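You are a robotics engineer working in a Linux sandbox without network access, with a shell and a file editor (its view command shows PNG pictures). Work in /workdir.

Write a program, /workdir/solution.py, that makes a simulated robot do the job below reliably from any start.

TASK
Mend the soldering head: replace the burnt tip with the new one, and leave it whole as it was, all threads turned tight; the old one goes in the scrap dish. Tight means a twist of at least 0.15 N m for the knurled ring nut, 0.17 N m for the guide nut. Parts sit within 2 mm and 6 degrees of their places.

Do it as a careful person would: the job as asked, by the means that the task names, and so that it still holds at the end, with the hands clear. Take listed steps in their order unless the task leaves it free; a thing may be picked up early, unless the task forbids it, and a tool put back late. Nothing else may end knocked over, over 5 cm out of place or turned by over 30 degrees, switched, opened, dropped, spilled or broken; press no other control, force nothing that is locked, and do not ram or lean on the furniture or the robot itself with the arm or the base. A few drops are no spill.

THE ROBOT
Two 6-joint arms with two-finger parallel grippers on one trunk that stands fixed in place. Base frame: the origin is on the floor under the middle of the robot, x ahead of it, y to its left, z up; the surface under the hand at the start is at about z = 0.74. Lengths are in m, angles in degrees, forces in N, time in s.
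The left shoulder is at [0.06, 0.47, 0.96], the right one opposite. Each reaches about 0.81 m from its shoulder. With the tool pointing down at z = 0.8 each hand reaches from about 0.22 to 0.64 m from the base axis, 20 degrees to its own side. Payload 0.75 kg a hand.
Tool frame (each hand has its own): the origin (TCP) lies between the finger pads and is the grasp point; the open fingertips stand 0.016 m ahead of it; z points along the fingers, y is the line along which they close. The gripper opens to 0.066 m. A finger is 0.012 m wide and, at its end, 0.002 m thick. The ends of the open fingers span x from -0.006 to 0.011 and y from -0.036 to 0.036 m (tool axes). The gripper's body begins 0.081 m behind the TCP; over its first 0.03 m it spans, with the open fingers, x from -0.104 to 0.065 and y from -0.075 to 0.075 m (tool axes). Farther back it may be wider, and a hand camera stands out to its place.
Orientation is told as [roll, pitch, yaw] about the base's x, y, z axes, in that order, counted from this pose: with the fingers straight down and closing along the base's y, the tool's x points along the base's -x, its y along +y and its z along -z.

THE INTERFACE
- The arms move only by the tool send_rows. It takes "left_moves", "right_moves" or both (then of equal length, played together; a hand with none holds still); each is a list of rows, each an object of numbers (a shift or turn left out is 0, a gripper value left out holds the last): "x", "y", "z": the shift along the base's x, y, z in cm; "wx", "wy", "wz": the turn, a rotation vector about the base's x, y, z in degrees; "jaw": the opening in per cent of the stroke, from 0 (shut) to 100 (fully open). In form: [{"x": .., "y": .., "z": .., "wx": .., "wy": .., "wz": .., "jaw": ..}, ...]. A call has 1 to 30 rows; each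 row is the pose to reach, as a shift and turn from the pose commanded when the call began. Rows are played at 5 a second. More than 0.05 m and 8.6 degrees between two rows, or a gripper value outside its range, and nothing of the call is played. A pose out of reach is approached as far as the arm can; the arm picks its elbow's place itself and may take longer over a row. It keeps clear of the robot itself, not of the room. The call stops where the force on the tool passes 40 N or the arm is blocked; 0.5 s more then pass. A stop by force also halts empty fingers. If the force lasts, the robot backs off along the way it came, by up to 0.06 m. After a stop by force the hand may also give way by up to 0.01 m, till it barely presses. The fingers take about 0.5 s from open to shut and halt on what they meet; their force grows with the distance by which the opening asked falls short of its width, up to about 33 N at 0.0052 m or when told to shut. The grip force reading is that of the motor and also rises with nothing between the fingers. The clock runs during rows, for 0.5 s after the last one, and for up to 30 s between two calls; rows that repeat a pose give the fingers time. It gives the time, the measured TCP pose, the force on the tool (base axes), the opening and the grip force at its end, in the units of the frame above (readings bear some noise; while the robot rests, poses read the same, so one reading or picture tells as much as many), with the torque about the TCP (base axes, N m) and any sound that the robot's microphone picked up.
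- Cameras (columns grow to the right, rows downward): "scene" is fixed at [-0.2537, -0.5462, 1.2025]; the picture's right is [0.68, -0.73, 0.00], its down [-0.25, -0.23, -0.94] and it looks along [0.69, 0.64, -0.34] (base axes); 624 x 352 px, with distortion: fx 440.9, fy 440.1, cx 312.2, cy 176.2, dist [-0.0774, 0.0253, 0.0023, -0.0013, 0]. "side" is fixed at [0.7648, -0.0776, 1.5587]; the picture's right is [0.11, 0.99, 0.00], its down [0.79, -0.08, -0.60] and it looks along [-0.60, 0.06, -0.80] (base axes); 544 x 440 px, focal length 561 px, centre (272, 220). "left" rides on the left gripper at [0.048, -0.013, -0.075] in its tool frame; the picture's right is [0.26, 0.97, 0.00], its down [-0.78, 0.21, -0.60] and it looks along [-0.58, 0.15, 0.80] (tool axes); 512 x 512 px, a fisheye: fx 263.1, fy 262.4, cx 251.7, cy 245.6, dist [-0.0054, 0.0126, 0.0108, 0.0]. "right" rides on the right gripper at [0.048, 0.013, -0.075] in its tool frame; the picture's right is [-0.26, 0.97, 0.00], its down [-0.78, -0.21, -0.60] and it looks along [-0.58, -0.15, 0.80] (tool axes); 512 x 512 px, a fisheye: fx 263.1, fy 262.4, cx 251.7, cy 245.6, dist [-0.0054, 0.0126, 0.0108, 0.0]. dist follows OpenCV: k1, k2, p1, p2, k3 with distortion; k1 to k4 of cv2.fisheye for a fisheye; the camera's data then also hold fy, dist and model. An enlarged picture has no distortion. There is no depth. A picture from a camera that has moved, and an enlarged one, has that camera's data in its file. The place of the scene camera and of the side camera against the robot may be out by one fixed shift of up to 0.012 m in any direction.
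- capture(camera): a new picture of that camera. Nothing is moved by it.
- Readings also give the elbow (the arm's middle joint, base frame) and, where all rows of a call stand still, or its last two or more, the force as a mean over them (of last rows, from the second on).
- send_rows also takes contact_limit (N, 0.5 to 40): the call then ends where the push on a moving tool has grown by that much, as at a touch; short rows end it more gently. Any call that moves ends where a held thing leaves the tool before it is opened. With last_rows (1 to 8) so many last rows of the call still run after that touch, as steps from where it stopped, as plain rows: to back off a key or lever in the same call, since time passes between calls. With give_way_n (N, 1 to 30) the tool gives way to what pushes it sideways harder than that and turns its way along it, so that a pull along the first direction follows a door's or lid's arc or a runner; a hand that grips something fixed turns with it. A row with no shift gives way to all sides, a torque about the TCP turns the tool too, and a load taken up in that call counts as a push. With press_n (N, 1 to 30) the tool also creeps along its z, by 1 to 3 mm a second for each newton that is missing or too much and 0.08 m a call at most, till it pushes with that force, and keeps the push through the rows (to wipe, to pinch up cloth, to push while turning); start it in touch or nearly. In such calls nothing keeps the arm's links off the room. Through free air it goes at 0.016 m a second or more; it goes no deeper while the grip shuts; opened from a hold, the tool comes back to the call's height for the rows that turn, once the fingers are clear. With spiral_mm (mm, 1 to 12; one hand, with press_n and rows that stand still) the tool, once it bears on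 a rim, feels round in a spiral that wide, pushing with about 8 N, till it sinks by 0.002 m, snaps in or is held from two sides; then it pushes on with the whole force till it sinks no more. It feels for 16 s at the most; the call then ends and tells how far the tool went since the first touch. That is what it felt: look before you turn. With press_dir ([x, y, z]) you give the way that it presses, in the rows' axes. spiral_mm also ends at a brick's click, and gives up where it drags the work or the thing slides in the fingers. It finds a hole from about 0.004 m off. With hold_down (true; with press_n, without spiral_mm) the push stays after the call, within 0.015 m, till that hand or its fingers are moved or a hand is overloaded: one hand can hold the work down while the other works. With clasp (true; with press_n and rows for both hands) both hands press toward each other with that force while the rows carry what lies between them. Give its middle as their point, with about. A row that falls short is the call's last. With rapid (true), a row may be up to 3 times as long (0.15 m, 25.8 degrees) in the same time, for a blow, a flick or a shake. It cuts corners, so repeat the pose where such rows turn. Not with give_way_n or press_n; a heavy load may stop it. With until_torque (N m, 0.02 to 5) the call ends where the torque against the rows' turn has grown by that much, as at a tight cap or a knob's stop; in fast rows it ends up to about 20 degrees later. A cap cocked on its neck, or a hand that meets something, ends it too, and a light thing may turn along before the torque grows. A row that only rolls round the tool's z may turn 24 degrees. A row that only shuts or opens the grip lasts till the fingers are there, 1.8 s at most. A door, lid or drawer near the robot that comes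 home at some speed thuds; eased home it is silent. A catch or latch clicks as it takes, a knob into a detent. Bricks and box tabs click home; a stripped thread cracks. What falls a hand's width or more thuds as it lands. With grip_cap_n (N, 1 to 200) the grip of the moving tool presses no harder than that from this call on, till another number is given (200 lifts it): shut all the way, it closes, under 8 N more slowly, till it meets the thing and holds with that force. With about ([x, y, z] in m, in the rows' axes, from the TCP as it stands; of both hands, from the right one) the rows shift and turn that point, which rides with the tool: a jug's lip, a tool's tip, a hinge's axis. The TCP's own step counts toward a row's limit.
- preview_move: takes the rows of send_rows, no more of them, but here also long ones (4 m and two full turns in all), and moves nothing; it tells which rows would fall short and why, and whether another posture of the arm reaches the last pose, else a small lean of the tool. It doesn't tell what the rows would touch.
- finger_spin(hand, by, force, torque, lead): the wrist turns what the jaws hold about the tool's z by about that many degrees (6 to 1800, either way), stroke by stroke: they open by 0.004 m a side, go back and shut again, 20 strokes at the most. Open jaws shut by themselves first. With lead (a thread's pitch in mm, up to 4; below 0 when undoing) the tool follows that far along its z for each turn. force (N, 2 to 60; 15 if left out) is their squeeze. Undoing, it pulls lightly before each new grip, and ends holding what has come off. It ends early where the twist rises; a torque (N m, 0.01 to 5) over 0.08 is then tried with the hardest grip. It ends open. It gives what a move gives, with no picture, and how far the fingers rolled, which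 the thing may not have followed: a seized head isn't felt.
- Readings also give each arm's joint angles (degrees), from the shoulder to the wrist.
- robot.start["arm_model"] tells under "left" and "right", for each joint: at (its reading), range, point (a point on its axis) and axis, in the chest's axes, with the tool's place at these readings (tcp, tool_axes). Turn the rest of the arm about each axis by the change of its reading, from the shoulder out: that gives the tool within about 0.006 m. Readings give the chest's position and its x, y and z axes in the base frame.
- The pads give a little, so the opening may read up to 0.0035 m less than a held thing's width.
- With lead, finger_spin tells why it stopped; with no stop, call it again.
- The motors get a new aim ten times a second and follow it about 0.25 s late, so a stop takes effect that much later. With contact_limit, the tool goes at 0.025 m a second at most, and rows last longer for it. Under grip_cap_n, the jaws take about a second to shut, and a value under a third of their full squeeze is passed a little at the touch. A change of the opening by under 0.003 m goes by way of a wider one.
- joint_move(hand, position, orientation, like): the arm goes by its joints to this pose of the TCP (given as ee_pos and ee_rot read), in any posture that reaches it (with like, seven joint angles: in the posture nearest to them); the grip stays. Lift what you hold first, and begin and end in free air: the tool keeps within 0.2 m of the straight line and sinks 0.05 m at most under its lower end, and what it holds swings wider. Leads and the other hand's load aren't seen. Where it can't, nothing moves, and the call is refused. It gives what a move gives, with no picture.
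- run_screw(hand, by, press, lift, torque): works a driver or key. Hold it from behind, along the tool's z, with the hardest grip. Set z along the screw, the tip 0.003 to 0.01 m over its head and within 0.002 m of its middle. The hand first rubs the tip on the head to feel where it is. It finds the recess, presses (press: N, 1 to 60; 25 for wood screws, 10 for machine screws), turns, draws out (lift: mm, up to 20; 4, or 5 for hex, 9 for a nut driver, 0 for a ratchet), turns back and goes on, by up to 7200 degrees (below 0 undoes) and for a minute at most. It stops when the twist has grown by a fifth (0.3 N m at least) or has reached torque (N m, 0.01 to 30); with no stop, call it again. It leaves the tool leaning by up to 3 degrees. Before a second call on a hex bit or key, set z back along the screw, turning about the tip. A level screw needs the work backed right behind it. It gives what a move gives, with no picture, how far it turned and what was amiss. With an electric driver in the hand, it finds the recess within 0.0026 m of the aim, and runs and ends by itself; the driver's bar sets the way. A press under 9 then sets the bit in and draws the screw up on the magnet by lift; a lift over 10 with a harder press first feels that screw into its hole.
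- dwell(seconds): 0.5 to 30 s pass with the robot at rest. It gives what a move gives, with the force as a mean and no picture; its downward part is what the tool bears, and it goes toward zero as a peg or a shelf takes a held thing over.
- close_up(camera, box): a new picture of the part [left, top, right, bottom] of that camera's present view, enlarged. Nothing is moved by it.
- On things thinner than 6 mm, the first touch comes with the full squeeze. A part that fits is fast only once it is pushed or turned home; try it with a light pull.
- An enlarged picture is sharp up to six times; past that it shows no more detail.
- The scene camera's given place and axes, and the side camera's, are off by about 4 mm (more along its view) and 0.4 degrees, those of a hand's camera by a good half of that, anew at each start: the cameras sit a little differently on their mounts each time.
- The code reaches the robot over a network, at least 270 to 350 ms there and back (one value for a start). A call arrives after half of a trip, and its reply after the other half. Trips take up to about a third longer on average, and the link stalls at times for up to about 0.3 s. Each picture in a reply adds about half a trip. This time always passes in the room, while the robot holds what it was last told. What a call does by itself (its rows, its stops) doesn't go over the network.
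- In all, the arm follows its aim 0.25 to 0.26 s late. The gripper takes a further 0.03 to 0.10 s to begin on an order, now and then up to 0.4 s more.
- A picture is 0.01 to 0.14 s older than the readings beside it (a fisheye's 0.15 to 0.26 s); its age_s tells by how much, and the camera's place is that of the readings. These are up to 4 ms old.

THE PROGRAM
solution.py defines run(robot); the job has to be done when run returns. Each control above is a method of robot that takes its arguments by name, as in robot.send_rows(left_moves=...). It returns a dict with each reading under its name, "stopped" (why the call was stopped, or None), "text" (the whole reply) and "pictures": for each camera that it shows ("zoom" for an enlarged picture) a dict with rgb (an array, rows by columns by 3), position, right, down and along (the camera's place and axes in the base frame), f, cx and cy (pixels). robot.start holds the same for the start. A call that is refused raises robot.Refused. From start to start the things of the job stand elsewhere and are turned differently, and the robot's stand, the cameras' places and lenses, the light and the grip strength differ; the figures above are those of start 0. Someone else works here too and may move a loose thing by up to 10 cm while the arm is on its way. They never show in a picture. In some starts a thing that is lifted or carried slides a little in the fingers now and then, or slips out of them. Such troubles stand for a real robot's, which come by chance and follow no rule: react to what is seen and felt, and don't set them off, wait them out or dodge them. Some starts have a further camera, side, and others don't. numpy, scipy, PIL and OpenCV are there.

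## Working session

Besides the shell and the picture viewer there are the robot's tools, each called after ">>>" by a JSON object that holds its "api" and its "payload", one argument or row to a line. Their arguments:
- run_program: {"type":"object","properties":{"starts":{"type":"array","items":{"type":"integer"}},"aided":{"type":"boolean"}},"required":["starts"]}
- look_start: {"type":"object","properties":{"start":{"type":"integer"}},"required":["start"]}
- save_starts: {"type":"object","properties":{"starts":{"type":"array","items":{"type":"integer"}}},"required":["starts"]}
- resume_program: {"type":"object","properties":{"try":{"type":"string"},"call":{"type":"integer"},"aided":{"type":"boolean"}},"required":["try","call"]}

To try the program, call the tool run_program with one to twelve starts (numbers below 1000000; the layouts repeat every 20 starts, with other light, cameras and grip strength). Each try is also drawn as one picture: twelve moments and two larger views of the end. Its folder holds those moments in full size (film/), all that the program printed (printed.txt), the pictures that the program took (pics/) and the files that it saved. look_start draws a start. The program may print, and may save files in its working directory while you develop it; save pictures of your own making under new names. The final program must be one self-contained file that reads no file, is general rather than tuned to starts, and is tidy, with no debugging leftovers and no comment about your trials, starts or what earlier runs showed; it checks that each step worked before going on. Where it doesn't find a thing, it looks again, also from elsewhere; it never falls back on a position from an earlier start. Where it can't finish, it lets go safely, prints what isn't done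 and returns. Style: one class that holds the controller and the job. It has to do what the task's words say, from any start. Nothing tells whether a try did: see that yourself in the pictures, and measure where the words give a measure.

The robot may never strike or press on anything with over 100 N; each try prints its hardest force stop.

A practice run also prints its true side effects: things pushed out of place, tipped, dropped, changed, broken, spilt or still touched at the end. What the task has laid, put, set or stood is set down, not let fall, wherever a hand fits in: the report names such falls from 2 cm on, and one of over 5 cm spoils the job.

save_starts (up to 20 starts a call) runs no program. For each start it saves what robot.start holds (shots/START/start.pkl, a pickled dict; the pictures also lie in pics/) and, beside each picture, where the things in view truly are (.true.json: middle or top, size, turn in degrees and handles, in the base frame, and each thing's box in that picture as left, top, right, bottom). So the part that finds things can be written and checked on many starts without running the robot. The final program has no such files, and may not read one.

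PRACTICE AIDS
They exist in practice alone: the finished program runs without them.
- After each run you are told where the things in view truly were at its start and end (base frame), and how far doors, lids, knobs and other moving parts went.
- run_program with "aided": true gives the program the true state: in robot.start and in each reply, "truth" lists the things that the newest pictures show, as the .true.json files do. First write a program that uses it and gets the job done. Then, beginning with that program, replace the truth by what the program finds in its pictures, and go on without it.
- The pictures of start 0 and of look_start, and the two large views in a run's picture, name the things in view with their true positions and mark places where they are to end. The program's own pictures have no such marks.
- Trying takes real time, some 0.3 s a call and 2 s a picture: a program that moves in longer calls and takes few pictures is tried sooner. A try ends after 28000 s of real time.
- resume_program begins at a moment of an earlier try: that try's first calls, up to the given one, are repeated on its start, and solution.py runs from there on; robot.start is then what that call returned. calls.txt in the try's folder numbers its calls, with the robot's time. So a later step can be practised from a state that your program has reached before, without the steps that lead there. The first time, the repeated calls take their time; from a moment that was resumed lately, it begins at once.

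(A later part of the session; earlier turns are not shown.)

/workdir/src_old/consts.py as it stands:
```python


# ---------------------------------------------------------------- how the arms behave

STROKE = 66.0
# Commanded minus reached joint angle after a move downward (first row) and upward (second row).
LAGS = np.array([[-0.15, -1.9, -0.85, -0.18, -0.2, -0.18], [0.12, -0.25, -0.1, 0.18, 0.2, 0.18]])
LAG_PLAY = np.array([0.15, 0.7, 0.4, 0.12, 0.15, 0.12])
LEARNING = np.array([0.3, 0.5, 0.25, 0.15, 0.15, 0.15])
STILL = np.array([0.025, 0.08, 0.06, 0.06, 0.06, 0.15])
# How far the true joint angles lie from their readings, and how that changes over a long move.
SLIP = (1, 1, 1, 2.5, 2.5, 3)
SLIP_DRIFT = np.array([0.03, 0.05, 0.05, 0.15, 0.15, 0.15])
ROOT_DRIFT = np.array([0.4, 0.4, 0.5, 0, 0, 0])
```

```bash
cd /workdir; cat src/geom.py src/consts.py src/kin.py src/main.py
```

```text
import math
from types import SimpleNamespace as Record

import cv2
import numpy as np
from scipy.linalg import block_diag
from scipy.spatial.transform import Rotation

# Lengths are in mm, angles in degrees unless named otherwise; a pose is a 4 x 4 matrix.
EX, EY, EZ = np.eye(3)


# ---------------------------------------------------------------- poses

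def unit(v):
    return v / np.maximum(np.linalg.norm(v, axis=-1, keepdims=True), 1e-12)


def pose(place=(0, 0, 0), turn=(0, 0, 0)):
    """Pose from a position and a rotation vector (or matrix)."""
    m = np.eye(4)
    turn = np.array(turn, float)
    m[:3, :3] = turn if turn.ndim == 2 else cv2.Rodrigues(np.radians(turn))[0]
    m[:3, 3] = place
    return m


def inverse(m):
    return pose(-m[:3, :3].T @ m[:3, 3], m[:3, :3].T)


def apply(m, points):
    return np.asarray(points, float) @ m[:3, :3].T + m[:3, 3]


def turn_of(m):
    return Rotation.from_matrix(m[:3, :3]).as_rotvec(degrees=True)


def about(point, turn, shift=(0, 0, 0)):
    """Turn about a point, then shift."""
    m = pose(turn=turn)
    m[:3, 3] = np.add(point, shift) - m[:3, :3] @ np.asarray(point, float)
    return m


def difference(a, b):
    """Shift and turn that lead from pose a to pose b."""
    return np.r_[b[:3, 3] - a[:3, 3], turn_of(b @ inverse(a))]


def offset(a, b, pivot):
    """Shift of the pivot and turn that lead from pose a to pose b, in a's own axes."""
    step = inverse(a) @ b
    return np.r_[apply(step, pivot) - pivot, turn_of(step)]


def adjoint(m):
    """Turns a small shift and turn, told in the axes of a pose, into those of its parent."""
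    axes = m[:3, :3]
    return np.block([[axes, np.radians(np.cross(m[:3, 3], axes.T).T)], [np.zeros((3, 3)), axes]])


def stepped(place, steps, pivot):
    """Copies of a pose, each shifted and turned about the pivot by one of the steps (own axes)."""
    moves = np.tile(np.eye(4), (len(steps), 1, 1))
    moves[:, :3, :3] = Rotation.from_rotvec(steps[:, 3:], degrees=True).as_matrix()
    moves[:, :3, 3] = pivot + steps[:, :3] - moves[:, :3, :3] @ pivot
    return place @ moves


def spun(place, angles=range(0, 360, 15)):
    """Copies of a pose, turned about its own z axis."""
    return [place @ pose(turn=angle * EZ) for angle in angles]


def raised(place, lift):
    return pose(lift * EZ) @ place


def between(a, b, share):
    way = difference(a, b) * share
    return about(a[:3, 3], way[3:], way[:3]) @ a


def eased(count):
    """Shares of a way, in about that many steps, that set off and end softly."""
    count = max(math.ceil(count), 1)
    return 0.5 - 0.5 * np.cos(np.pi * np.arange(1, count + 1) / count)


def swing(a, b):
    """Shortest turn that takes direction a to direction b."""
    axis = np.cross(unit(a), unit(b))
    return unit(axis) * math.degrees(math.atan2(np.linalg.norm(axis), unit(a) @ unit(b)))


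def lean_of(m):
    """Angle between the z axis of a pose and the vertical line."""
    return math.degrees(math.acos(min(1.0, abs(m[2, 2]))))


def heading_of(m):
    """Bearing of the x axis of a pose."""
    return math.degrees(math.atan2(m[1, 0], m[0, 0]))


def wrap(angle):
    return (angle + 180.0) % 360.0 - 180.0


# ---------------------------------------------------------------- solids and their outlines

def box(x, y, z, bevel=0.0, top=None, creases=True):
    """Block with the given spans; `top` gives other x and y spans for its upper face."""
    spans = np.array([(x, y), top or (x, y)], float) + [bevel, -bevel]
    heights = (z[0] + bevel, z[1] - bevel)
    corners = np.array([[[(spans[k, 0, i], spans[k, 1, j], heights[k]) for k in (0, 1)]
                         for j in (0, 1)] for i in (0, 1)])
    faces = np.array([np.take(corners, side, axis).reshape(4, 3) for axis in range(3) for side in (0, 1)])
    normals = unit(np.cross(faces[:, 3] - faces[:, 0], faces[:, 2] - faces[:, 1]))
    normals *= np.sign(((faces[:, 0] - corners.mean((0, 1, 2))) * normals).sum(1))[:, None]
    edges, sides = [], []
    for axis in range(3):
        first, second = (k for k in range(3) if k != axis)
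        for a in (0, 1):
            for b in (0, 1):
                edges.append(np.moveaxis(corners, axis, 2)[a, b])
                sides.append((2 * first + a, 2 * second + b))
    return Record(kind="box", frame=np.eye(4), normals=normals, levels=(faces[:, 0] * normals).sum(1),
                  edges=np.array(edges), sides=np.array(sides), bevel=bevel,
                  creases=creases and not bevel)


def lathe(profile, rims=(), at=(0, 0, 0), axis=EZ):
    """Turned solid: profile and rims are (radius, height) pairs; rims are its visible circles."""
    return Record(kind="lathe", frame=pose(at, swing(EZ, np.array(axis, float))),
                  profile=np.array(profile, float).reshape(-1, 2), rims=rims)


def rod(a, b, radius):
    span = np.subtract(b, a)
    return lathe([(radius, 0), (radius, np.linalg.norm(span))], at=a, axis=span)


def box_lines(solid, eye):
    """Edges of a block that face the eye; of a rounded one only its contour."""
    facing = (solid.normals @ eye > solid.levels)[solid.sides].sum(1)
    shown = (facing == 1) | ((facing == 2) & solid.creases)
    edges = solid.edges[shown]
    out = unit(np.cross(edges[:, 1] - edges[:, 0], eye - edges[:, 0]))
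    out *= np.sign((out * solid.normals[solid.sides[shown]].sum(1)).sum(1))[:, None]
    return list(edges + solid.bevel * out[:, None])


def lathe_lines(solid, eye):
    """Contour lines and rim circles of a turned solid."""
    lines = []
    reach, bearing = math.hypot(eye[0], eye[1]), math.atan2(eye[1], eye[0])
    for (r0, z0), (r1, z1) in zip(solid.profile, solid.profile[1:]):
        if z1 - z0 < 0.7:
            continue
        cosine = (r0 + (r1 - r0) * (eye[2] - z0) / (z1 - z0)) / max(reach, 1e-6)
        if abs(cosine) < 1:
            for side in (-1, 1):
                angle = bearing + side * math.acos(cosine)
                c, s = math.cos(angle), math.sin(angle)
                lines.append([[r0 * c, r0 * s, z0], [r1 * c, r1 * s, z1]])
    for radius, z in solid.rims:
        angle = np.linspace(0, 2 * np.pi, 49 if radius > 4 else 25)
        radius = radius * 3 / (2 + math.cos(angle[1] / 2))
        ring = np.c_[radius * np.cos(angle), radius * np.sin(angle), np.full(len(angle), z)]
        lines.extend(np.stack([ring[:-1], ring[1:]], axis=1))
    return lines


def lines_of(solids, eye):
    """Line pieces (n x 2 x 3) that the solids show to the eye, and the solid of each."""
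    lines, owner = [], []
    for index, solid in enumerate(solids):
        seen_from = apply(inverse(solid.frame), eye)
        own = (box_lines if solid.kind == "box" else lathe_lines)(solid, seen_from)
        if own:
            lines.append(apply(solid.frame, own))
            owner += [index] * len(own)
    return np.concatenate(lines), np.array(owner)


def hidden(points, eye, solids, inset=0.12):
    """Which points have a solid between themselves and the eye."""
    blocked = np.zeros(len(points), bool)
    for solid in solids:
        back = inverse(solid.frame)
        start = apply(back, points)
        ray = apply(back, eye) - start
        ray[np.abs(ray) < 1e-9] = 1e-9
        if solid.kind == "box":
            rate = ray @ solid.normals.T + 1e-9
            t = (solid.levels + 0.55 * solid.bevel - inset - start @ solid.normals.T) / rate
            blocked |= np.where(rate < 0, t, 0).max(1).clip(0) < np.where(rate > 0, t, 1).min(1)
            continue
        for (r0, z0), (r1, z1) in zip(solid.profile, solid.profile[1:]):
            if z1 - z0 <= 2 * inset:
                continue
            t0, t1 = (z0 + inset - start[:, 2]) / ray[:, 2], (z1 - inset - start[:, 2]) / ray[:, 2]
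            enter, leave = np.maximum(np.minimum(t0, t1), 0), np.minimum(np.maximum(t0, t1), 1)
            slope = (r1 - r0) / (z1 - z0)
            radius, growth = r0 - inset + slope * (start[:, 2] - z0), slope * ray[:, 2]
            a = (ray[:, :2] ** 2).sum(1) - growth ** 2
            b = (ray[:, :2] * start[:, :2]).sum(1) - radius * growth
            c = (start[:, :2] ** 2).sum(1) - radius ** 2
            nearest = np.clip(-b / np.where(np.abs(a) < 1e-9, 1e-9, a), enter, leave)
            for t in (enter, nearest, leave):
                blocked |= (enter < leave) & (a * t * t + 2 * b * t + c < 0)
    return blocked


def clearance(points, solids):
    """Lower bound of the distance of each point from the solids."""
    least = np.full(len(points), np.inf)
    for solid in solids:
        own = apply(inverse(solid.frame), points)
        if solid.kind == "box":
            least = np.minimum(least, (own @ solid.normals.T - solid.levels).max(1) - solid.bevel)
            continue
        radius, z = np.hypot(own[:, 0], own[:, 1]), own[:, 2]
        for (r0, z0), (r1, z1) in zip(solid.profile, solid.profile[1:]):
            least = np.minimum(least, np.maximum(radius - max(r0, r1), np.maximum(z0 - z, z - z1)))
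    return least


def lattice(xs, ys, zs=(0,)):
    return np.stack(np.meshgrid(xs, ys, zs), -1).reshape(-1, 3).astype(float)


# ---------------------------------------------------------------- how the arms behave

STROKE = 66.0
HARDEST_GRIP = 200
LONGEST_REACH = 594.0    # from the shoulder to the wrist
PARKED = np.array([10.0, 0, 90, 0, 90, 10])
ROLL = np.eye(6)[5]
# Commanded minus reached joint angle after a move downward (first row) and upward (second row).
LAGS = np.array([[-0.15, -1.9, -0.85, -0.18, -0.2, -0.18], [0.12, -0.25, -0.1, 0.18, 0.2, 0.18]])
LAG_PLAY = np.array([0.15, 0.7, 0.4, 0.12, 0.15, 0.12])
LEARNING = np.array([0.3, 0.5, 0.25, 0.15, 0.15, 0.15])
STILL = np.array([0.025, 0.08, 0.06, 0.06, 0.06, 0.15])
# How far the true joint angles lie from their readings, and how that changes over a long move.
SLIP = (1, 1, 1, 2.5, 2.5, 3)
SLIP_DRIFT = np.array([0.03, 0.05, 0.05, 0.15, 0.15, 0.15])
ROOT_DRIFT = np.array([0.4, 0.4, 0.5, 0, 0, 0])
# Twist readings (N m) that tell of a nut that meets its seat, and of one that is well past tight.
SNUG, TIGHT = 0.1, 0.29


# ---------------------------------------------------------------- arm geometry

def chain_of(model, chest):
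    """The six moving joints of an arm, with its tool's pose at their given readings."""
    moving = [k for k, axis in enumerate(model["axis"]) if np.any(axis)]
    take = lambda name: np.array(model[name], float)[moving]
    axes = Rotation.from_matrix(np.array(model["tool_axes"]).T).as_matrix()
    return Record(moving=moving, at=take("at"), range=take("range"), axes=unit(take("axis")),
                  points=take("point") * 1000 + chest, tool=pose(np.array(model["tcp"]) * 1000 + chest, axes))


def forward(chain, joints, slopes=False):
    """Tool pose at these joint angles; with `slopes` also its shift and turn per degree."""
    m, columns = np.eye(4), []
    for point, axis, angle in zip(chain.points, chain.axes, joints - chain.at):
        columns.append((apply(m, point), m[:3, :3] @ axis))
        m = m @ about(point, axis * angle)
    m = m @ chain.tool
    if not slopes:
        return m
    points, axes = np.array(columns).transpose(1, 0, 2)
    return m, np.c_[np.radians(np.cross(axes, m[:3, 3] - points)), axes].T


def solve(chain, goal, joints):
    """Joint angles near `joints` that bring the tool to `goal`, and what is left of the way."""
    weights = np.array([1, 1, 1, 3, 3, 3.0])
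    for _ in range(40):
        tool, slopes = forward(chain, joints, True)
        miss, slopes = difference(tool, goal) * weights, slopes * weights[:, None]
        if np.linalg.norm(miss) < 0.005:
            break
        step = np.linalg.solve(slopes.T @ slopes + 0.01 * np.eye(6), slopes.T @ miss)
        joints = joints + step * min(1.0, 15 / max(np.abs(step).max(), 1e-9))
        joints[2] = max(joints[2], STRAIGHT_ELBOW)
    return joints, np.linalg.norm(miss)


STRAIGHT_ELBOW = 14.0


def run(robot):
    SolderingHeadRepair(robot).run()
```

```bash
cd /workdir; cat src/vision.py src/kit.py; cat dev.py; cat lg.sh; cat build.py
```

```text
# ---------------------------------------------------------------- pictures

def view_of(picture):
    """A picture with its lens; points are given to it in the camera's own axes."""
    rgb = np.asarray(picture["rgb"], np.float32)
    axes = np.array([picture["right"], picture["down"], picture["along"]], float).T
    told = pose(np.array(picture["position"]) * 1000, Rotation.from_matrix(axes).as_matrix())
    return Record(rgb=rgb, smooth=cv2.GaussianBlur(rgb, (0, 0), 0.7), told=told, maps={},
                  grain=0.7 if picture.get("model") else 1.0,
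                  size=np.array(rgb.shape[1::-1]), model=picture.get("model"), dist=picture.get("dist"),
                  focal=np.array([picture["f"], picture.get("fy", picture["f"])]),
                  centre=np.array([picture["cx"], picture["cy"]]) - 0.5)


def project(view, points):
    """Pixels of points in camera axes; what lies behind the lens goes far outside."""
    points = np.asarray(points, float)
    flat, depth = points[..., :2], points[..., 2:]
    k = view.dist
    if view.model == "fisheye":
        radius = np.maximum(np.linalg.norm(flat, axis=-1, keepdims=True), 1e-9)
        angle = np.arctan2(radius, depth)
        a2 = angle * angle
        plane = flat / radius * angle * (1 + a2 * (k[0] + a2 * (k[1] + a2 * (k[2] + a2 * k[3]))))
    else:
        plane = flat / np.maximum(depth, 1e-3)
        if view.model == "radial":
            u, v = plane[..., :1], plane[..., 1:]
            r2 = np.minimum(u * u + v * v, 1.5)
            plane = plane * (1 + r2 * (k[0] + r2 * (k[1] + r2 * k[4]))) + np.concatenate(
                [2 * k[2] * u * v + k[3] * (r2 + 2 * u * u), k[2] * (r2 + 2 * v * v) + 2 * k[3] * u * v], -1)
    return np.clip(plane * view.focal + view.centre, -1e4, 1e4)


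def in_picture(view, pixels, margin=3):
    """Which pixels lie in the usable part of a picture."""
    good = ((pixels > margin) & (pixels < view.size - 1 - margin)).all(-1)
    if view.model == "fisheye":
        good &= np.linalg.norm(pixels - view.centre, axis=-1) < 1.02 * view.focal[0]
    return good


def outline(view, place, solids, others=(), spacing=4.0):
    """Visible edge points of solids whose frame has the pose `place` in camera axes.

    `others` are (pose, solids) pairs of things that may stand in front of them.
    """
    eye = inverse(place)[:3, 3]
    lines, owner = lines_of(solids, eye)
    span = lines[:, 1] - lines[:, 0]
    near = unit(lines - eye)
    seen = np.linalg.norm(near[:, 1] - near[:, 0], axis=1) * view.focal[0] / spacing
    marks = np.r_[0, np.cumsum(np.minimum(seen, 300))]
    steps = np.arange(0.5, marks[-1])
    line = np.searchsorted(marks, steps) - 1
    share = (steps - marks[line]) / (marks[line + 1] - marks[line])
    points = lines[line, 0] + span[line] * share[:, None]
    pixels = project(view, apply(place, points))
    keep = np.flatnonzero(in_picture(view, pixels))
    keep = keep[~hidden(points[keep], eye, solids)]
    for other_place, other in others:
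        into = inverse(other_place)
        keep = keep[~hidden(apply(into @ place, points[keep]), into[:3, 3], other)]
    points, pixels, line = points[keep], pixels[keep], line[keep]
    tangents = unit(span[line])
    along = unit(project(view, apply(place, points + 0.1 * tangents)) - pixels)
    return Record(points=points, tangents=tangents, pixels=pixels, normals=along[:, ::-1] * [1, -1],
                  owner=owner[line])


def thinned(edge, most=120):
    few = slice(None, None, 1 + len(edge.points) // most)
    return Record(**{name: values[few] for name, values in vars(edge).items()})


def find_edges(view, edge, reach, count=4):
    """For each outline point, the offsets and strengths of the best picture edges across it."""
    offsets = np.arange(-reach - 1.0, reach + 1.01, 0.5)
    across = edge.pixels[:, None] + offsets[None, :, None] * edge.normals[:, None]
    along = (edge.normals[:, ::-1] * [1, -1])[:, None]
    colours = sum(cv2.remap(view.smooth, (across + side * along).astype(np.float32), None, cv2.INTER_CUBIC,
                            borderMode=cv2.BORDER_REPLICATE) for side in (-1.3, 0, 1.3)) / 3
    slope = np.linalg.norm(colours[:, 2:] - colours[:, :-2], axis=2) / math.sqrt(3)
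    before, middle, after = slope[:, :-2], slope[:, 1:-1], slope[:, 2:]
    peaks = np.where((middle >= before) & (middle > after) & in_picture(view, across[:, 2:-2], 1), middle, 0)
    fine = offsets[2:-2] + 0.25 * (after - before) / np.maximum(2 * middle - before - after, 1e-3)
    best = np.argsort(-peaks, axis=1)[:, :count]
    return np.take_along_axis(fine, best, 1), np.take_along_axis(peaks, best, 1)


def match(misses, strengths, blur):
    """Expected miss and trust of each outline point, given the picture edges near it."""
    vote = np.minimum(np.maximum(strengths - 1.5, 0), 14) * np.exp(-0.5 * (misses / blur) ** 2)
    total = vote.sum(1)
    return (vote * misses).sum(1) / np.maximum(total, 1e-9), total / (total + 3.0)


def fit_pose(view, start, expected, doubt, body, others):
    """Pose in camera axes, near `start`, at which a body's outline lies on the picture's edges.

    `doubt` is the covariance of the body's shift and turn, in its own axes, around `expected`.
    """
    place, stiffness = start, np.linalg.inv(doubt)
    nudges = np.r_[np.zeros((1, 6)), np.eye(6) * 0.01]
    for blur in (2.5, 1.5, 1.0, view.grain, view.grain):
        edge = outline(view, place, body.solids, others, max(3.0, 1.5 * blur))
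        if len(edge.points) < 8:
            return Record(place=place, agreement=0.0, points=len(edge.points), doubt=doubt)
        offsets, strengths = find_edges(view, edge, math.ceil(2.5 * blur))
        for _ in range(4):
            moved = np.array([((project(view, apply(near, edge.points)) - edge.pixels) * edge.normals).sum(1)
                              for near in stepped(place, nudges, body.middle)])
            slopes = (moved[1:] - moved[0]).T / 0.01
            miss, trust = match(offsets - moved[0][:, None], strengths, blur)
            weighted = slopes.T * trust / (4 * blur ** 2)
            information = stiffness + weighted @ slopes
            step = np.linalg.solve(information, weighted @ miss - stiffness @ offset(expected, place, body.middle))
            place = place @ about(body.middle, step[3:], step[:3])
    return Record(place=place, agreement=np.mean(trust * (np.abs(miss) < 1.2 * blur)), points=len(miss),
                  doubt=np.linalg.inv(information))


def edge_maps(view, blur):
    """For eight directions, how much edge of that direction lies near each pixel."""
    if not view.maps:
        dx = cv2.Sobel(view.smooth, cv2.CV_32F, 1, 0) / 8
        dy = cv2.Sobel(view.smooth, cv2.CV_32F, 0, 1) / 8
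        xx, yy, xy = (dx * dx).mean(2), (dy * dy).mean(2), (dx * dy).mean(2)
        strength = np.clip((np.sqrt(xx + yy) - 2.0) / 5.0, 0, 1)
        doubled = np.arctan2(2 * xy, xx - yy)
        fits = (np.maximum(np.cos(doubled - np.float32(k * np.pi / 4)), 0) for k in range(8))
        view.maps[0] = [strength * (fit * fit * fit - 0.21) for fit in fits]
    if blur not in view.maps:
        view.maps[blur] = np.array([cv2.GaussianBlur(sharp, (0, 0), blur) for sharp in view.maps[0]])
    return view.maps[blur]


def edge_scores(view, blur, places, edge):
    """How well edge points agree with the picture for each of many poses in camera axes."""
    maps, scores = edge_maps(view, blur), []
    for chunk in np.array_split(places, 1 + len(places) * len(edge.points) // 100000):
        turns = chunk[:, :3, :3].transpose(0, 2, 1)
        spots = edge.points @ turns + chunk[:, None, :3, 3]
        pixels = project(view, spots)
        along = project(view, spots + edge.tangents @ turns) - pixels
        direction = np.rint(np.arctan2(-along[..., 0], along[..., 1]) * 8 / np.pi).astype(int) % 8
        at = np.rint(np.clip(pixels, 0, view.size - 1)).astype(int)
        scores.append((maps[direction, at[..., 1], at[..., 0]] * in_picture(view, pixels)).sum(1))
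    return np.concatenate(scores)


def track(view, expected, doubt, body, others):
    """Finds a body near its expected pose: by trying poses within the doubt, then by fitting."""
    edge = outline(view, expected, body.solids, others, 6)
    if len(edge.points) < 6:
        return Record(place=expected, agreement=0.0, points=0, doubt=doubt)
    edge = thinned(edge)
    root = np.linalg.cholesky(doubt).T
    shifts = [project(view, apply(near, edge.points)) - edge.pixels for near in stepped(expected, root, body.middle)]
    spread = math.sqrt(np.square((shifts * edge.normals).sum(2)).sum(0).mean())
    random, best, scale = np.random.default_rng(0), np.zeros((1, 6)), 1.3
    while spread * scale > 2.5:
        count = 2500 if spread * scale > 8 else 600
        tried = np.r_[best, best[random.integers(len(best), size=count)] + scale * random.normal(size=(count, 6))]
        blur = 5 if spread * scale > 16 else 3 if spread * scale > 6 else 2
        scores = edge_scores(view, blur, stepped(expected, tried @ root, body.middle), edge)
        scores -= 0.01 * scores.max() * np.square(tried).sum(1)
        best, scale = tried[np.argsort(-scores)[:8]], scale * 0.35
    start = stepped(expected, best[:1] @ root, body.middle)[0]
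    return fit_pose(view, start, expected, doubt, body, others)


def search(view, back, places, tile, step, doubt, body, others):
    """Best fit of a body that lies near one of the places, each standing for a level square tile.

    `back` leads from the axes of the places to those of the camera.
    """
    across = np.arange(-tile / 2, tile / 2, step) + step / 2
    shifts = np.array([back @ pose(shift) for shift in lattice(across, across)])
    found = []
    for place in places:
        edge = outline(view, back @ place, body.solids, others, 6)
        if len(edge.points) > 10:
            few = thinned(edge)
            scores = edge_scores(view, 3, shifts @ place, few) * math.sqrt(len(edge.points)) / len(few.points)
            found.append((scores.max(), shifts[scores.argmax()] @ place))
    found.sort(key=lambda pair: -pair[0])
    fits = [track(view, place, doubt, body, others) for _, place in found[:6]]
    return max(fits, key=lambda fit: fit.agreement * fit.points ** 0.25, default=None)


def red_patch(view, back, around, reach=320, step=2):
    """Pose and sides of the largest red rectangle on the level plane through a point, and its fill."""
    across = np.arange(-reach, reach, step)
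    pixels = project(view, apply(back, around + lattice(across, across))).reshape(len(across), -1, 2)
    red, green, blue = cv2.remap(view.smooth, pixels.astype(np.float32), None, cv2.INTER_LINEAR).transpose(2, 0, 1)
    mask = (red - 2 * green + blue > 0.13 * (red + green + blue)) & (red > 1.25 * blue + 10) & in_picture(view, pixels)
    mask = cv2.morphologyEx(mask.astype(np.uint8), cv2.MORPH_OPEN, np.ones((2, 2), np.uint8))
    contours = cv2.findContours(mask, cv2.RETR_EXTERNAL, cv2.CHAIN_APPROX_SIMPLE)[0]
    if not contours:
        return None
    middle, sides, angle = cv2.minAreaRect(max(contours, key=cv2.contourArea))
    place = pose(around + np.r_[np.array(middle) * step - reach, 0], (angle + 90 * (sides[0] < sides[1])) * EZ)
    return Record(place=place, sides=np.sort(sides)[::-1] * step)


# ---------------------------------------------------------------- the kit and the hand
# The board and the stand have their origin on the floor, under the soldering head's axis.

STUD = np.array([0.0, -70.0, 0.0])
HOLDER = np.array([72.0, 165.0, 0.0])
NEW_TIP_BLOCK = np.array([50.0, -180.0, 0.0])
TABLE_TOP, BOARD_TOP, PAD_TOP = 740.0, 748.0, 751.0
OVERHEAD = 925.0    # what moves above this height passes over the whole kit


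def block_with_hole(at, radius):
    return [box((at[0] - 20, at[0] + 20), (at[1] - 20, at[1] + 20), (BOARD_TOP, 762)),
            lathe([], [(radius, 762)], at)]


BOARD = [
    box((-109.8, 109.8), (-279.7, 240), (TABLE_TOP, BOARD_TOP), 1.1),
    box((-90.4, 34.4), (110.1, 220.2), (BOARD_TOP, 750.8)),      # pad
    *block_with_hole(HOLDER, 8.3),
    *block_with_hole(NEW_TIP_BLOCK, 6.7),
]
STAND = [
    box((-54, 54), (-83.9, 83.9), (BOARD_TOP, 761.6), 1.0),      # base
    box((-18.95, 18.95), (-24.7, 24.7), (757, 804), 1.25),       # body of the head
    box((19.35, 26.8), (-29.7, 29.7), (761, 775.5)),             # rails
    box((-26.8, -19.35), (-29.7, 29.7), (761, 775.5)),
    box((-7.75, 7.75), (-79.75, -25), (777.7, 793.6)),           # arm and post of the guide
    box((-7.75, 7.75), (-79.75, -46.35), (793, 847.8)),
    lathe([(9, 804), (9, 818), (5.85, 818), (5.85, 830), (5, 830), (5, 832), (2, 832), (2, 856.6), (1.3, 857.4)],
          [(9, 804), (9, 818), (5, 832)]),                       # collar, thread and heater rod
    lathe([(3, 848), (3, 869), (2, 870)], [(3, 848), (2, 870)], STUD),
    lathe([(2, 848), (2, 854.5), (1, 856)], [(2, 848), (1, 856)], (0, -52, 0)),    # dowel pin
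]

# Each loose part has its origin in the middle of its foot.
TIP = [lathe([(6.1, 0.2), (6.1, 1.6), (4.5, 2), (4.5, 44.2), (3.45, 50.6), (0.9, 60)], [(6.1, 0.2)])]
SLEEVE = [lathe([(7.6, 0.2), (7.6, 1.6), (6.2, 2), (6.2, 35.6), (4.8, 36)],
                [(7.6, 0.2), (6.2, 2), (6.2, 35.6), (4.8, 36)])]
RING_NUT = [lathe([(13.1, 0.8), (13.1, 11), (13, 11), (13, 16), (12.5, 16.5)], [(13.1, 0.8), (12.5, 16.5), (6.55, 16.5)])]
GUIDE_NUT = [lathe([(6.9, 0), (6.9, 5.4), (12.5, 5.4), (12.5, 13.5), (11.8, 14)], [(12.5, 5.4), (12.5, 13.5), (3.33, 14.05)])]
WIRE = [(0, 28.8, 34), (0, 28.8, 52.8), (0, 32.8, 56.6), (0, 46.4, 58.4), (0, 66.7, 48.1)]
GUIDE = [box((-9, 9), (-12, 32), (0, 10)), box((-9, 9), (25.7, 32), (9, 34)),
         lathe([], [(2.3, 10)], (0, 18.1, 0)), lathe([], [(3.3, 10)]), *(rod(a, b, 1.6) for a, b in zip(WIRE, WIRE[1:]))]
DISH = [box((-47, 47), (-32, 32), (0, 4), creases=False),
        *(box((-48, 48), (y - 2, y + 2), (0, 20), 1.0) for y in (-33, 33)),
        *(box((x - 2, x + 2), (-33, 33), (0, 20), 1.0) for x in (-48, 48))]
# The table, and the space behind the board in which the leaflet stands.
SURROUNDINGS = [box((-900, 900), (-900, 900), (600, TABLE_TOP)),
                box((125, 500), (-400, 400), (TABLE_TOP, 1005), top=((284, 500), (-400, 400)))]
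# Points on the gripper's body, its camera and the wrist, in the tool frame.
GRIPPER_BODY = np.r_[lattice(np.linspace(-104, 65, 12), np.linspace(-75, 75, 11), (-81, -111)),
                     lattice((35, 62), (-25, 0, 25), (-70,)), lattice((-50, 50), (-50, 50), (-160, -230))]
WRIST = np.array([0.0, 0.0, -200.0])


def ground(point, overhang=0.0):
    """Height of what a thing at this place of the board's frame rests on."""
    x, y = point[:2]
    if -90 < x < 34 and 110 < y < 220:
        return PAD_TOP
    return BOARD_TOP if max(abs(x) - 110, abs(y + 20) - 260) < overhang else TABLE_TOP


def fingers(gap, back=-25.0):
    """The two finger wedges in the tool frame, from their tips to `back`."""
    share = (16 - back) / 41
    x = (-1.9 - 14.6 * share, 8.0 + 7.9 * share)
    y = np.array([-0.1 + 4.1 * share, 1.7 + 18.7 * share]) + gap / 2
    return [box(x, side * y, (back, 16), top=((-1.9, 8.0), side * (gap / 2 + np.array([-0.1, 1.7]))), creases=False)
            for side in (1, -1)]


def finger_points(gap):
    edges = np.concatenate([finger.edges for finger in fingers(gap, -80)])
    return np.linspace(edges[:, 0], edges[:, 1], 13).reshape(-1, 3)


def pointing(heading, lean=0.0):
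    """Tool axes with the fingers down, closing across `heading` and leaning out along it."""
    return (pose(turn=heading * EZ) @ pose(turn=-lean * EY))[:3, :3] @ np.diag([-1.0, 1.0, -1.0])
import pickle,os,time,glob,traceback
np.set_printoptions(linewidth=200,suppress=True,precision=2)
COLS=[(0,255,0),(0,0,255),(255,0,255),(0,255,255),(255,255,0),(0,128,255),(255,255,255)]
def draw(view,items,scale=1):
    im=cv2.resize(np.clip(view.rgb,0,255).astype(np.uint8)[:,:,::-1],None,fx=scale,fy=scale,interpolation=cv2.INTER_CUBIC)
    for (place,solids,others),col in zip(items,COLS*5):
        e=outline(view,place,solids,others,7)
        for u in e.pixels: cv2.circle(im,tuple(int(x) for x in np.rint(((u+0.5)*scale-0.5)*16)),9,col,-1,cv2.LINE_AA,4)
    return im
LOG=open('log.txt','w',buffering=1)
def log(*a):print(*a,file=LOG)
class Spy:
    def __init__(s,robot,n=0): s.r=robot;s.n=n;s.start=robot.start;s.Refused=robot.Refused;s.truth={};s.last=robot.start;s.note(robot.start)
    def note(s,r):
        for t in r.get('truth') or []:
            if 'centre' in t:s.truth[t['name']]=dict(t,n=s.n)
    def __getattr__(s,k):
        f=getattr(s.r,k)
        def g(**a):
            s.n+=1;r=f(**a);s.note(r)
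            if 't' in r:s.last=r
            if r.get('stopped'):log('  STOP',s.n,k,r['stopped'])
            if 'spiral_mm' in a:log('  SPIRAL',s.n,r['text'][:400].replace('\n',' | '))
            for l in r['text'].split('\n'):
                if 'sound' in l.lower() or 'heard' in l.lower():log('  SOUND',s.n,l)
            return r
        return g
MODELS={'board':'BOARD','stand':'STAND','guide nut':'GUIDE_NUT','wire guide':'GUIDE','ring nut':'RING_NUT','sleeve':'SLEEVE','burnt tip':'TIP','new tip':'TIP','scrap dish':'DISH'}
TRUE={'stand':'service stand','ring nut':'knurled ring nut','sleeve':'tip sleeve','board':'brown kit board'}
class Dev(SolderingHeadRepair):
    pictures=True;stop_at=99
    def __init__(s,robot):
        super().__init__(Spy(robot));s.shown=None
    @classmethod
    def resume(cls,robot,path):
        s=cls.__new__(cls);d,n=pickle.load(open(path,'rb'));vars(s).update(d);s.robot=Spy(robot,n);s.shown=None
        fresh=None
        for f in s.frames:
            if f.name in MODELS:f.solids=globals()[MODELS[f.name]]
        return s
    def mark(s,name):
        s.flush();s.sense(s.robot.dwell(seconds=0.5))
        pickle.dump(({k:v for k,v in vars(s).items() if k not in('robot','shown')},s.robot.n),open(f'state_{name}.pkl','wb'));log('MARK',name,s.robot.n,'t',s.robot.last['t'],'wall',time.strftime('%X'))
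    def attempt(s,name,step):
        k=[n for n,_ in s.steps()].index(name)
        if k>=s.stop_at:return False
        if k:s.mark(k)
        log('=====',k,name)
        def logged():
            try:step()
            except Exception as e:
                log('!!!!! TROUBLE',s.robot.n,repr(e),[f'{f.name}:{f.lineno}' for f in traceback.extract_tb(e.__traceback__)][1:]);raise
        ok=super().attempt(name,logged);s.flush();return ok
    def tr(s,f):
        t=s.robot.truth.get(TRUE.get(f.name,f.name));b=s.robot.truth.get('brown kit board')
        if t is None or b is None:return ''
        o=np.array(b['centre'])*[1000,1000,0]+[0,20,0]
        return f"TRUE[{t['n']}] {np.array(t['centre'])*1000-o} yaw {t['yaw']} tilt {t['tilt']}"
    def est(s,f):
        p=inverse(s.where(s.board))@s.where(f);return f"{apply(p,getattr(f,'height',0)/2*EZ)} z {p[:2,2]*57.3} yaw {heading_of(p):.1f}"
    def flush(s):
        if s.shown and s.pictures:
            view,n,th,poses,tag=s.shown
            cv2.imwrite(f'd{n:04d}_{tag}.jpg',draw(view,[(p,so,[t for t in th if t[0] is not p]) for p,so in th]),[1,88])
            pickle.dump(dict(view={k:(cv2.imencode('.png',v.astype(np.uint8))[1] if k=='rgb' else v) for k,v in vars(view).items() if k not in('arm','maps','smooth','fit')},poses=poses,gaps={a.name:a.gap for a in s.arms},arm=view.arm.name,truth=dict(s.robot.truth)),open(f'v{n:04d}.pkl','wb'))
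        s.shown=None
    def keep(s,view,tag):
        if s.shown and s.shown[0] is not view:s.flush()
        b=inverse(s.where(view.arm.camera))
        s.shown=(view,view.n,s.in_the_way(view,None),{f.name:b@s.where(f) for f in s.frames},tag)
    def noted(s,arm,picture):
        v=super().noted(arm,picture);v.n=s.robot.n if s.robot.n else 9000+s.arms.index(arm);s.keep(v,arm.name[0]+('w' if v.model else 'z'));return v
    def observe(s,view,body,*a,**k):
        t=time.process_time();p=inverse(s.where(view.arm.camera))@s.where(body)
        ok=super().observe(view,body,*a,**k);f=view.fit
        log(f'{s.robot.n:4d} obs {view.arm.name[0]}{"w" if view.model else "z"} {body.name:10s}','ok ' if ok else 'NO ','ag %.2f n %d sur %.1f'%(f.agreement,f.points,f.surprise),offset(p,f.place,body.middle),'%.1fs'%(time.process_time()-t),*((s.est(body),s.tr(body)) if not body.large and not body.chain else ()))
        s.keep(view,view.arm.name[0]+('w' if view.model else 'z'));return ok
    def state(s,arm,tag=''):
        h=inverse(s.where(s.board))@s.where(arm);log(f'{s.robot.n:4d} {tag:8s} {arm.name[0]} tcp',h[:3,3],'z',h[:2,2]*57.3,'hd %.1f gap %.1f'%(wrap(heading_of(h)+180),arm.gap),'F',arm.force,'M',arm.torque,'q',np.round(arm.joints),'g',s.robot.last.get(arm.name+'_gripper_force'))
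    def settle(s,arm,goal,across,point=(0,0,10),height=1.6):
        n=s.robot.n;m=s.miss(arm,goal,point);super().settle(arm,goal,across,point,height);log(f'{s.robot.n:4d} settle {across} calls {s.robot.n-n}',m,'->',s.miss(arm,goal,point))
    def glide(s,arm,goal,speed=100.0,gap=None,free=True):
        z=s.where(arm)[2,3];super().glide(arm,goal,speed,gap,free)
        if not free or speed!=30 or goal[2,3]>z+8:s.state(arm,'glide');log('        miss',s.miss(arm,s.leant(arm,goal),(0,0,10))[:3])
    def follow(s,arm,path,gap=None,free=True):
        s.fol=(free,path[-1].copy(),arm.lags.copy())
        try:super().follow(arm,path,gap,free)
        finally:s.fol=None
    def send(s,arm,aims,gaps=None,**o):
        q,a=arm.joints.copy(),arm.aim.copy()
        try:return super().send(arm,aims,gaps,**o)
        finally:
            if getattr(s,'fol',None):
                with open('lag.pkl','ab') as f:pickle.dump(dict(n=s.robot.n,arm=arm.name,q0=q,a0=a,aims=np.array(aims),q=arm.joints,fol=s.fol,load=arm.load and arm.load.name,F=arm.force),f)
    def sweep(s,arm,*a,**k):super().sweep(arm,*a,**k);s.state(arm,'sweep')
    def set_gap(s,arm,*a):super().set_gap(arm,*a);s.state(arm,'gap')
    def twist(s,arm):
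        t=super().twist(arm);log(f'{s.robot.n:4d} twist %.3f roll %.1f aim %.1f'%(t,arm.joints[5],arm.aim[5]));return t
    def plan_carry(s,part,site,*a,**k):
        t=time.process_time();r=super().plan_carry(part,site,*a,**k);log('PLAN',part.name,r and (r[0].name,'lean %.0f'%lean_of(r[1])),'%.1fs'%(time.process_time()-t));return r
    def plan_turning(s,nut,way):
        r=super().plan_turning(nut,way);log('PLAN turn',nut.name,r[0].name,'lean %.1f hd %.0f'%(lean_of(r[1]),heading_of(r[1])));return r
#!/bin/bash
# lg.sh run start from to : log without the kit observations
awk -v a="$3" -v b="$4" '/^=====/{k=$2} k>=a&&k<=b' runs/$1_start$2/log.txt | grep -v "obs .w board      ok" | grep -v "obs .w stand      ok" | grep -v "^PLAN.*xx" | cut -c1-${W:-200} | sed 's/  */ /g'
import sys
parts=['geom','vision','kin','kit','consts','ctrl','job']
s=''.join(open(f'/workdir/src/{p}.py').read() for p in parts)
open('/workdir/core.py','w').write(s)
if len(sys.argv)>1: s+='\n'+open('/workdir/dev.py').read()+'\n'+open(sys.argv[1]).read()
else: s+=open('/workdir/src/main.py').read()
open('/workdir/solution.py','w').write(s)
```

```bash
cd /workdir; cp -r src src_031; for s in 0 6 21 22 23 25 27 28 30 31 35 38; do echo "== $s"; cat runs/031_start$s/printed.txt | tail -8; grep -c . runs/031_start$s/calls.txt; grep -E "TROUBLE|STOP|SPIRAL|SOUND" runs/031_start$s/log.txt | grep -v "torque" | cut -c1-220; done
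```

```text
== 0
The head is whole again with its new tip.
477
== 6
The head is whole again with its new tip.
419
== 21
fit the guide nut: the guide nut cannot be put down as it is held
fit the guide nut: the guide nut cannot be put down as it is held
fit the guide nut: the guide nut cannot be put down as it is held
Not done: fit the guide nut; tighten the guide nut
358
  STOP 226 send_rows stopped in row 3 (right hand): it sank and bears again, or is held from two sides; the commanded pose is now the measured one
!!!!! TROUBLE 358 Trouble('the guide nut cannot be put down as it is held') ['<lambda>:1343', 'fit:1214', 'carry:1193']
!!!!! TROUBLE 358 Trouble('the guide nut cannot be put down as it is held') ['<lambda>:1343', 'fit:1214', 'carry:1193']
!!!!! TROUBLE 358 Trouble('the guide nut cannot be put down as it is held') ['<lambda>:1343', 'fit:1214', 'carry:1193']
== 22
The head is whole again with its new tip.
419
  STOP 208 send_rows stopped in row 3 (right hand): it sank and bears again, or is held from two sides; the commanded pose is now the measured one
== 23
scrap the burnt tip: the fingers did not close on the burnt tip
scrap the burnt tip: the fingers did not close on the burnt tip
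scrap the burnt tip: the fingers did not close on the burnt tip
Not done: scrap the burnt tip; fit the new tip; fit the sleeve and the ring nut; tighten the ring nut; fit the wire guide; fit the guide nut; tighten the guide nut
177
!!!!! TROUBLE 157 Trouble('the fingers did not close on the burnt tip') ['<lambda>:1338', 'scrap:1231', 'carry:1184', 'take:1112']
!!!!! TROUBLE 166 Trouble('the fingers did not close on the burnt tip') ['<lambda>:1338', 'scrap:1231', 'carry:1184', 'take:1112']
!!!!! TROUBLE 177 Trouble('the fingers did not close on the burnt tip') ['<lambda>:1338', 'scrap:1231', 'carry:1184', 'take:1112']
== 25
take off the sleeve and the ring nut: the sleeve left the fingers
take off the sleeve and the ring nut: the sleeve is not where it was
take off the sleeve and the ring nut: the sleeve is not where it was
Not done: take off the sleeve and the ring nut; scrap the burnt tip; fit the new tip; fit the sleeve and the ring nut; tighten the ring nut; fit the wire guide; fit the guide nut; tighten the guide nut
171
  STOP 160 send_rows stopped in row 10 (left hand): the held thing left the tool; the commanded pose is now the measured one
!!!!! TROUBLE 160 Trouble('the sleeve left the fingers') ['<lambda>:1337', 'shelve:1200', 'carry:1184', 'take:1124', 'glide:1448', 'glide:815', 'follow:1452', 'follow:798', 'send:1456', 'send:780', 'lose:1104']
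!!!!! TROUBLE 166 Trouble('the sleeve is not where it was') ['<lambda>:1337', 'shelve:1200', 'carry:1184', 'take:1108', 'reach_round:1094']
!!!!! TROUBLE 171 Trouble('the sleeve is not where it was') ['<lambda>:1337', 'shelve:1200', 'carry:1184', 'take:1108', 'reach_round:1094']
== 27
take off the wire guide: the wire guide left the fingers
take off the wire guide: the wire guide is not where it was
take off the wire guide: the wire guide is not where it was
Not done: take off the wire guide; unscrew the ring nut; take off the sleeve and the ring nut; scrap the burnt tip; fit the new tip; fit the sleeve and the ring nut; tighten the ring nut; fit the wire guide; fit the guide nut; tighten the guide nut
97
  STOP 84 send_rows stopped in row 13 (left hand): the held thing left the tool; the commanded pose is now the measured one
!!!!! TROUBLE 84 Trouble('the wire guide left the fingers') ['<lambda>:1335', 'shelve:1200', 'carry:1191', 'put:1170', 'glide:1448', 'glide:815', 'follow:1452', 'follow:798', 'send:1456', 'send:780', 'lose:1104']
!!!!! TROUBLE 91 Trouble('the wire guide is not where it was') ['<lambda>:1335', 'shelve:1200', 'carry:1184', 'take:1108', 'reach_round:1094']
!!!!! TROUBLE 97 Trouble('the wire guide is not where it was') ['<lambda>:1335', 'shelve:1200', 'carry:1184', 'take:1108', 'reach_round:1094']
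== 28
fit the sleeve and the ring nut: the sleeve left the fingers
fit the sleeve and the ring nut: the sleeve is not where it was
fit the sleeve and the ring nut: the sleeve is not where it was
Not done: fit the sleeve and the ring nut; tighten the ring nut; fit the wire guide; fit the guide nut; tighten the guide nut
255
  STOP 224 send_rows stopped in row 3 (left hand): it sank and bears again, or is held from two sides; the commanded pose is now the measured one
  STOP 242 send_rows stopped in row 4 (left hand): the held thing left the tool; the commanded pose is now the measured one
!!!!! TROUBLE 242 Trouble('the sleeve left the fingers') ['<lambda>:1340', 'fit:1214', 'carry:1184', 'take:1124', 'glide:1448', 'glide:815', 'follow:1452', 'follow:798', 'send:1456', 'send:780', 'lose:1104']
!!!!! TROUBLE 249 Trouble('the sleeve is not where it was') ['<lambda>:1340', 'fit:1214', 'carry:1184', 'take:1108', 'reach_round:1094']
!!!!! TROUBLE 255 Trouble('the sleeve is not where it was') ['<lambda>:1340', 'fit:1214', 'carry:1184', 'take:1108', 'reach_round:1094']
== 30
The head is whole again with its new tip.
443
== 31
The head is whole again with its new tip.
458
== 35
The head is whole again with its new tip.
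407
== 38
The head is whole again with its new tip.
404
```

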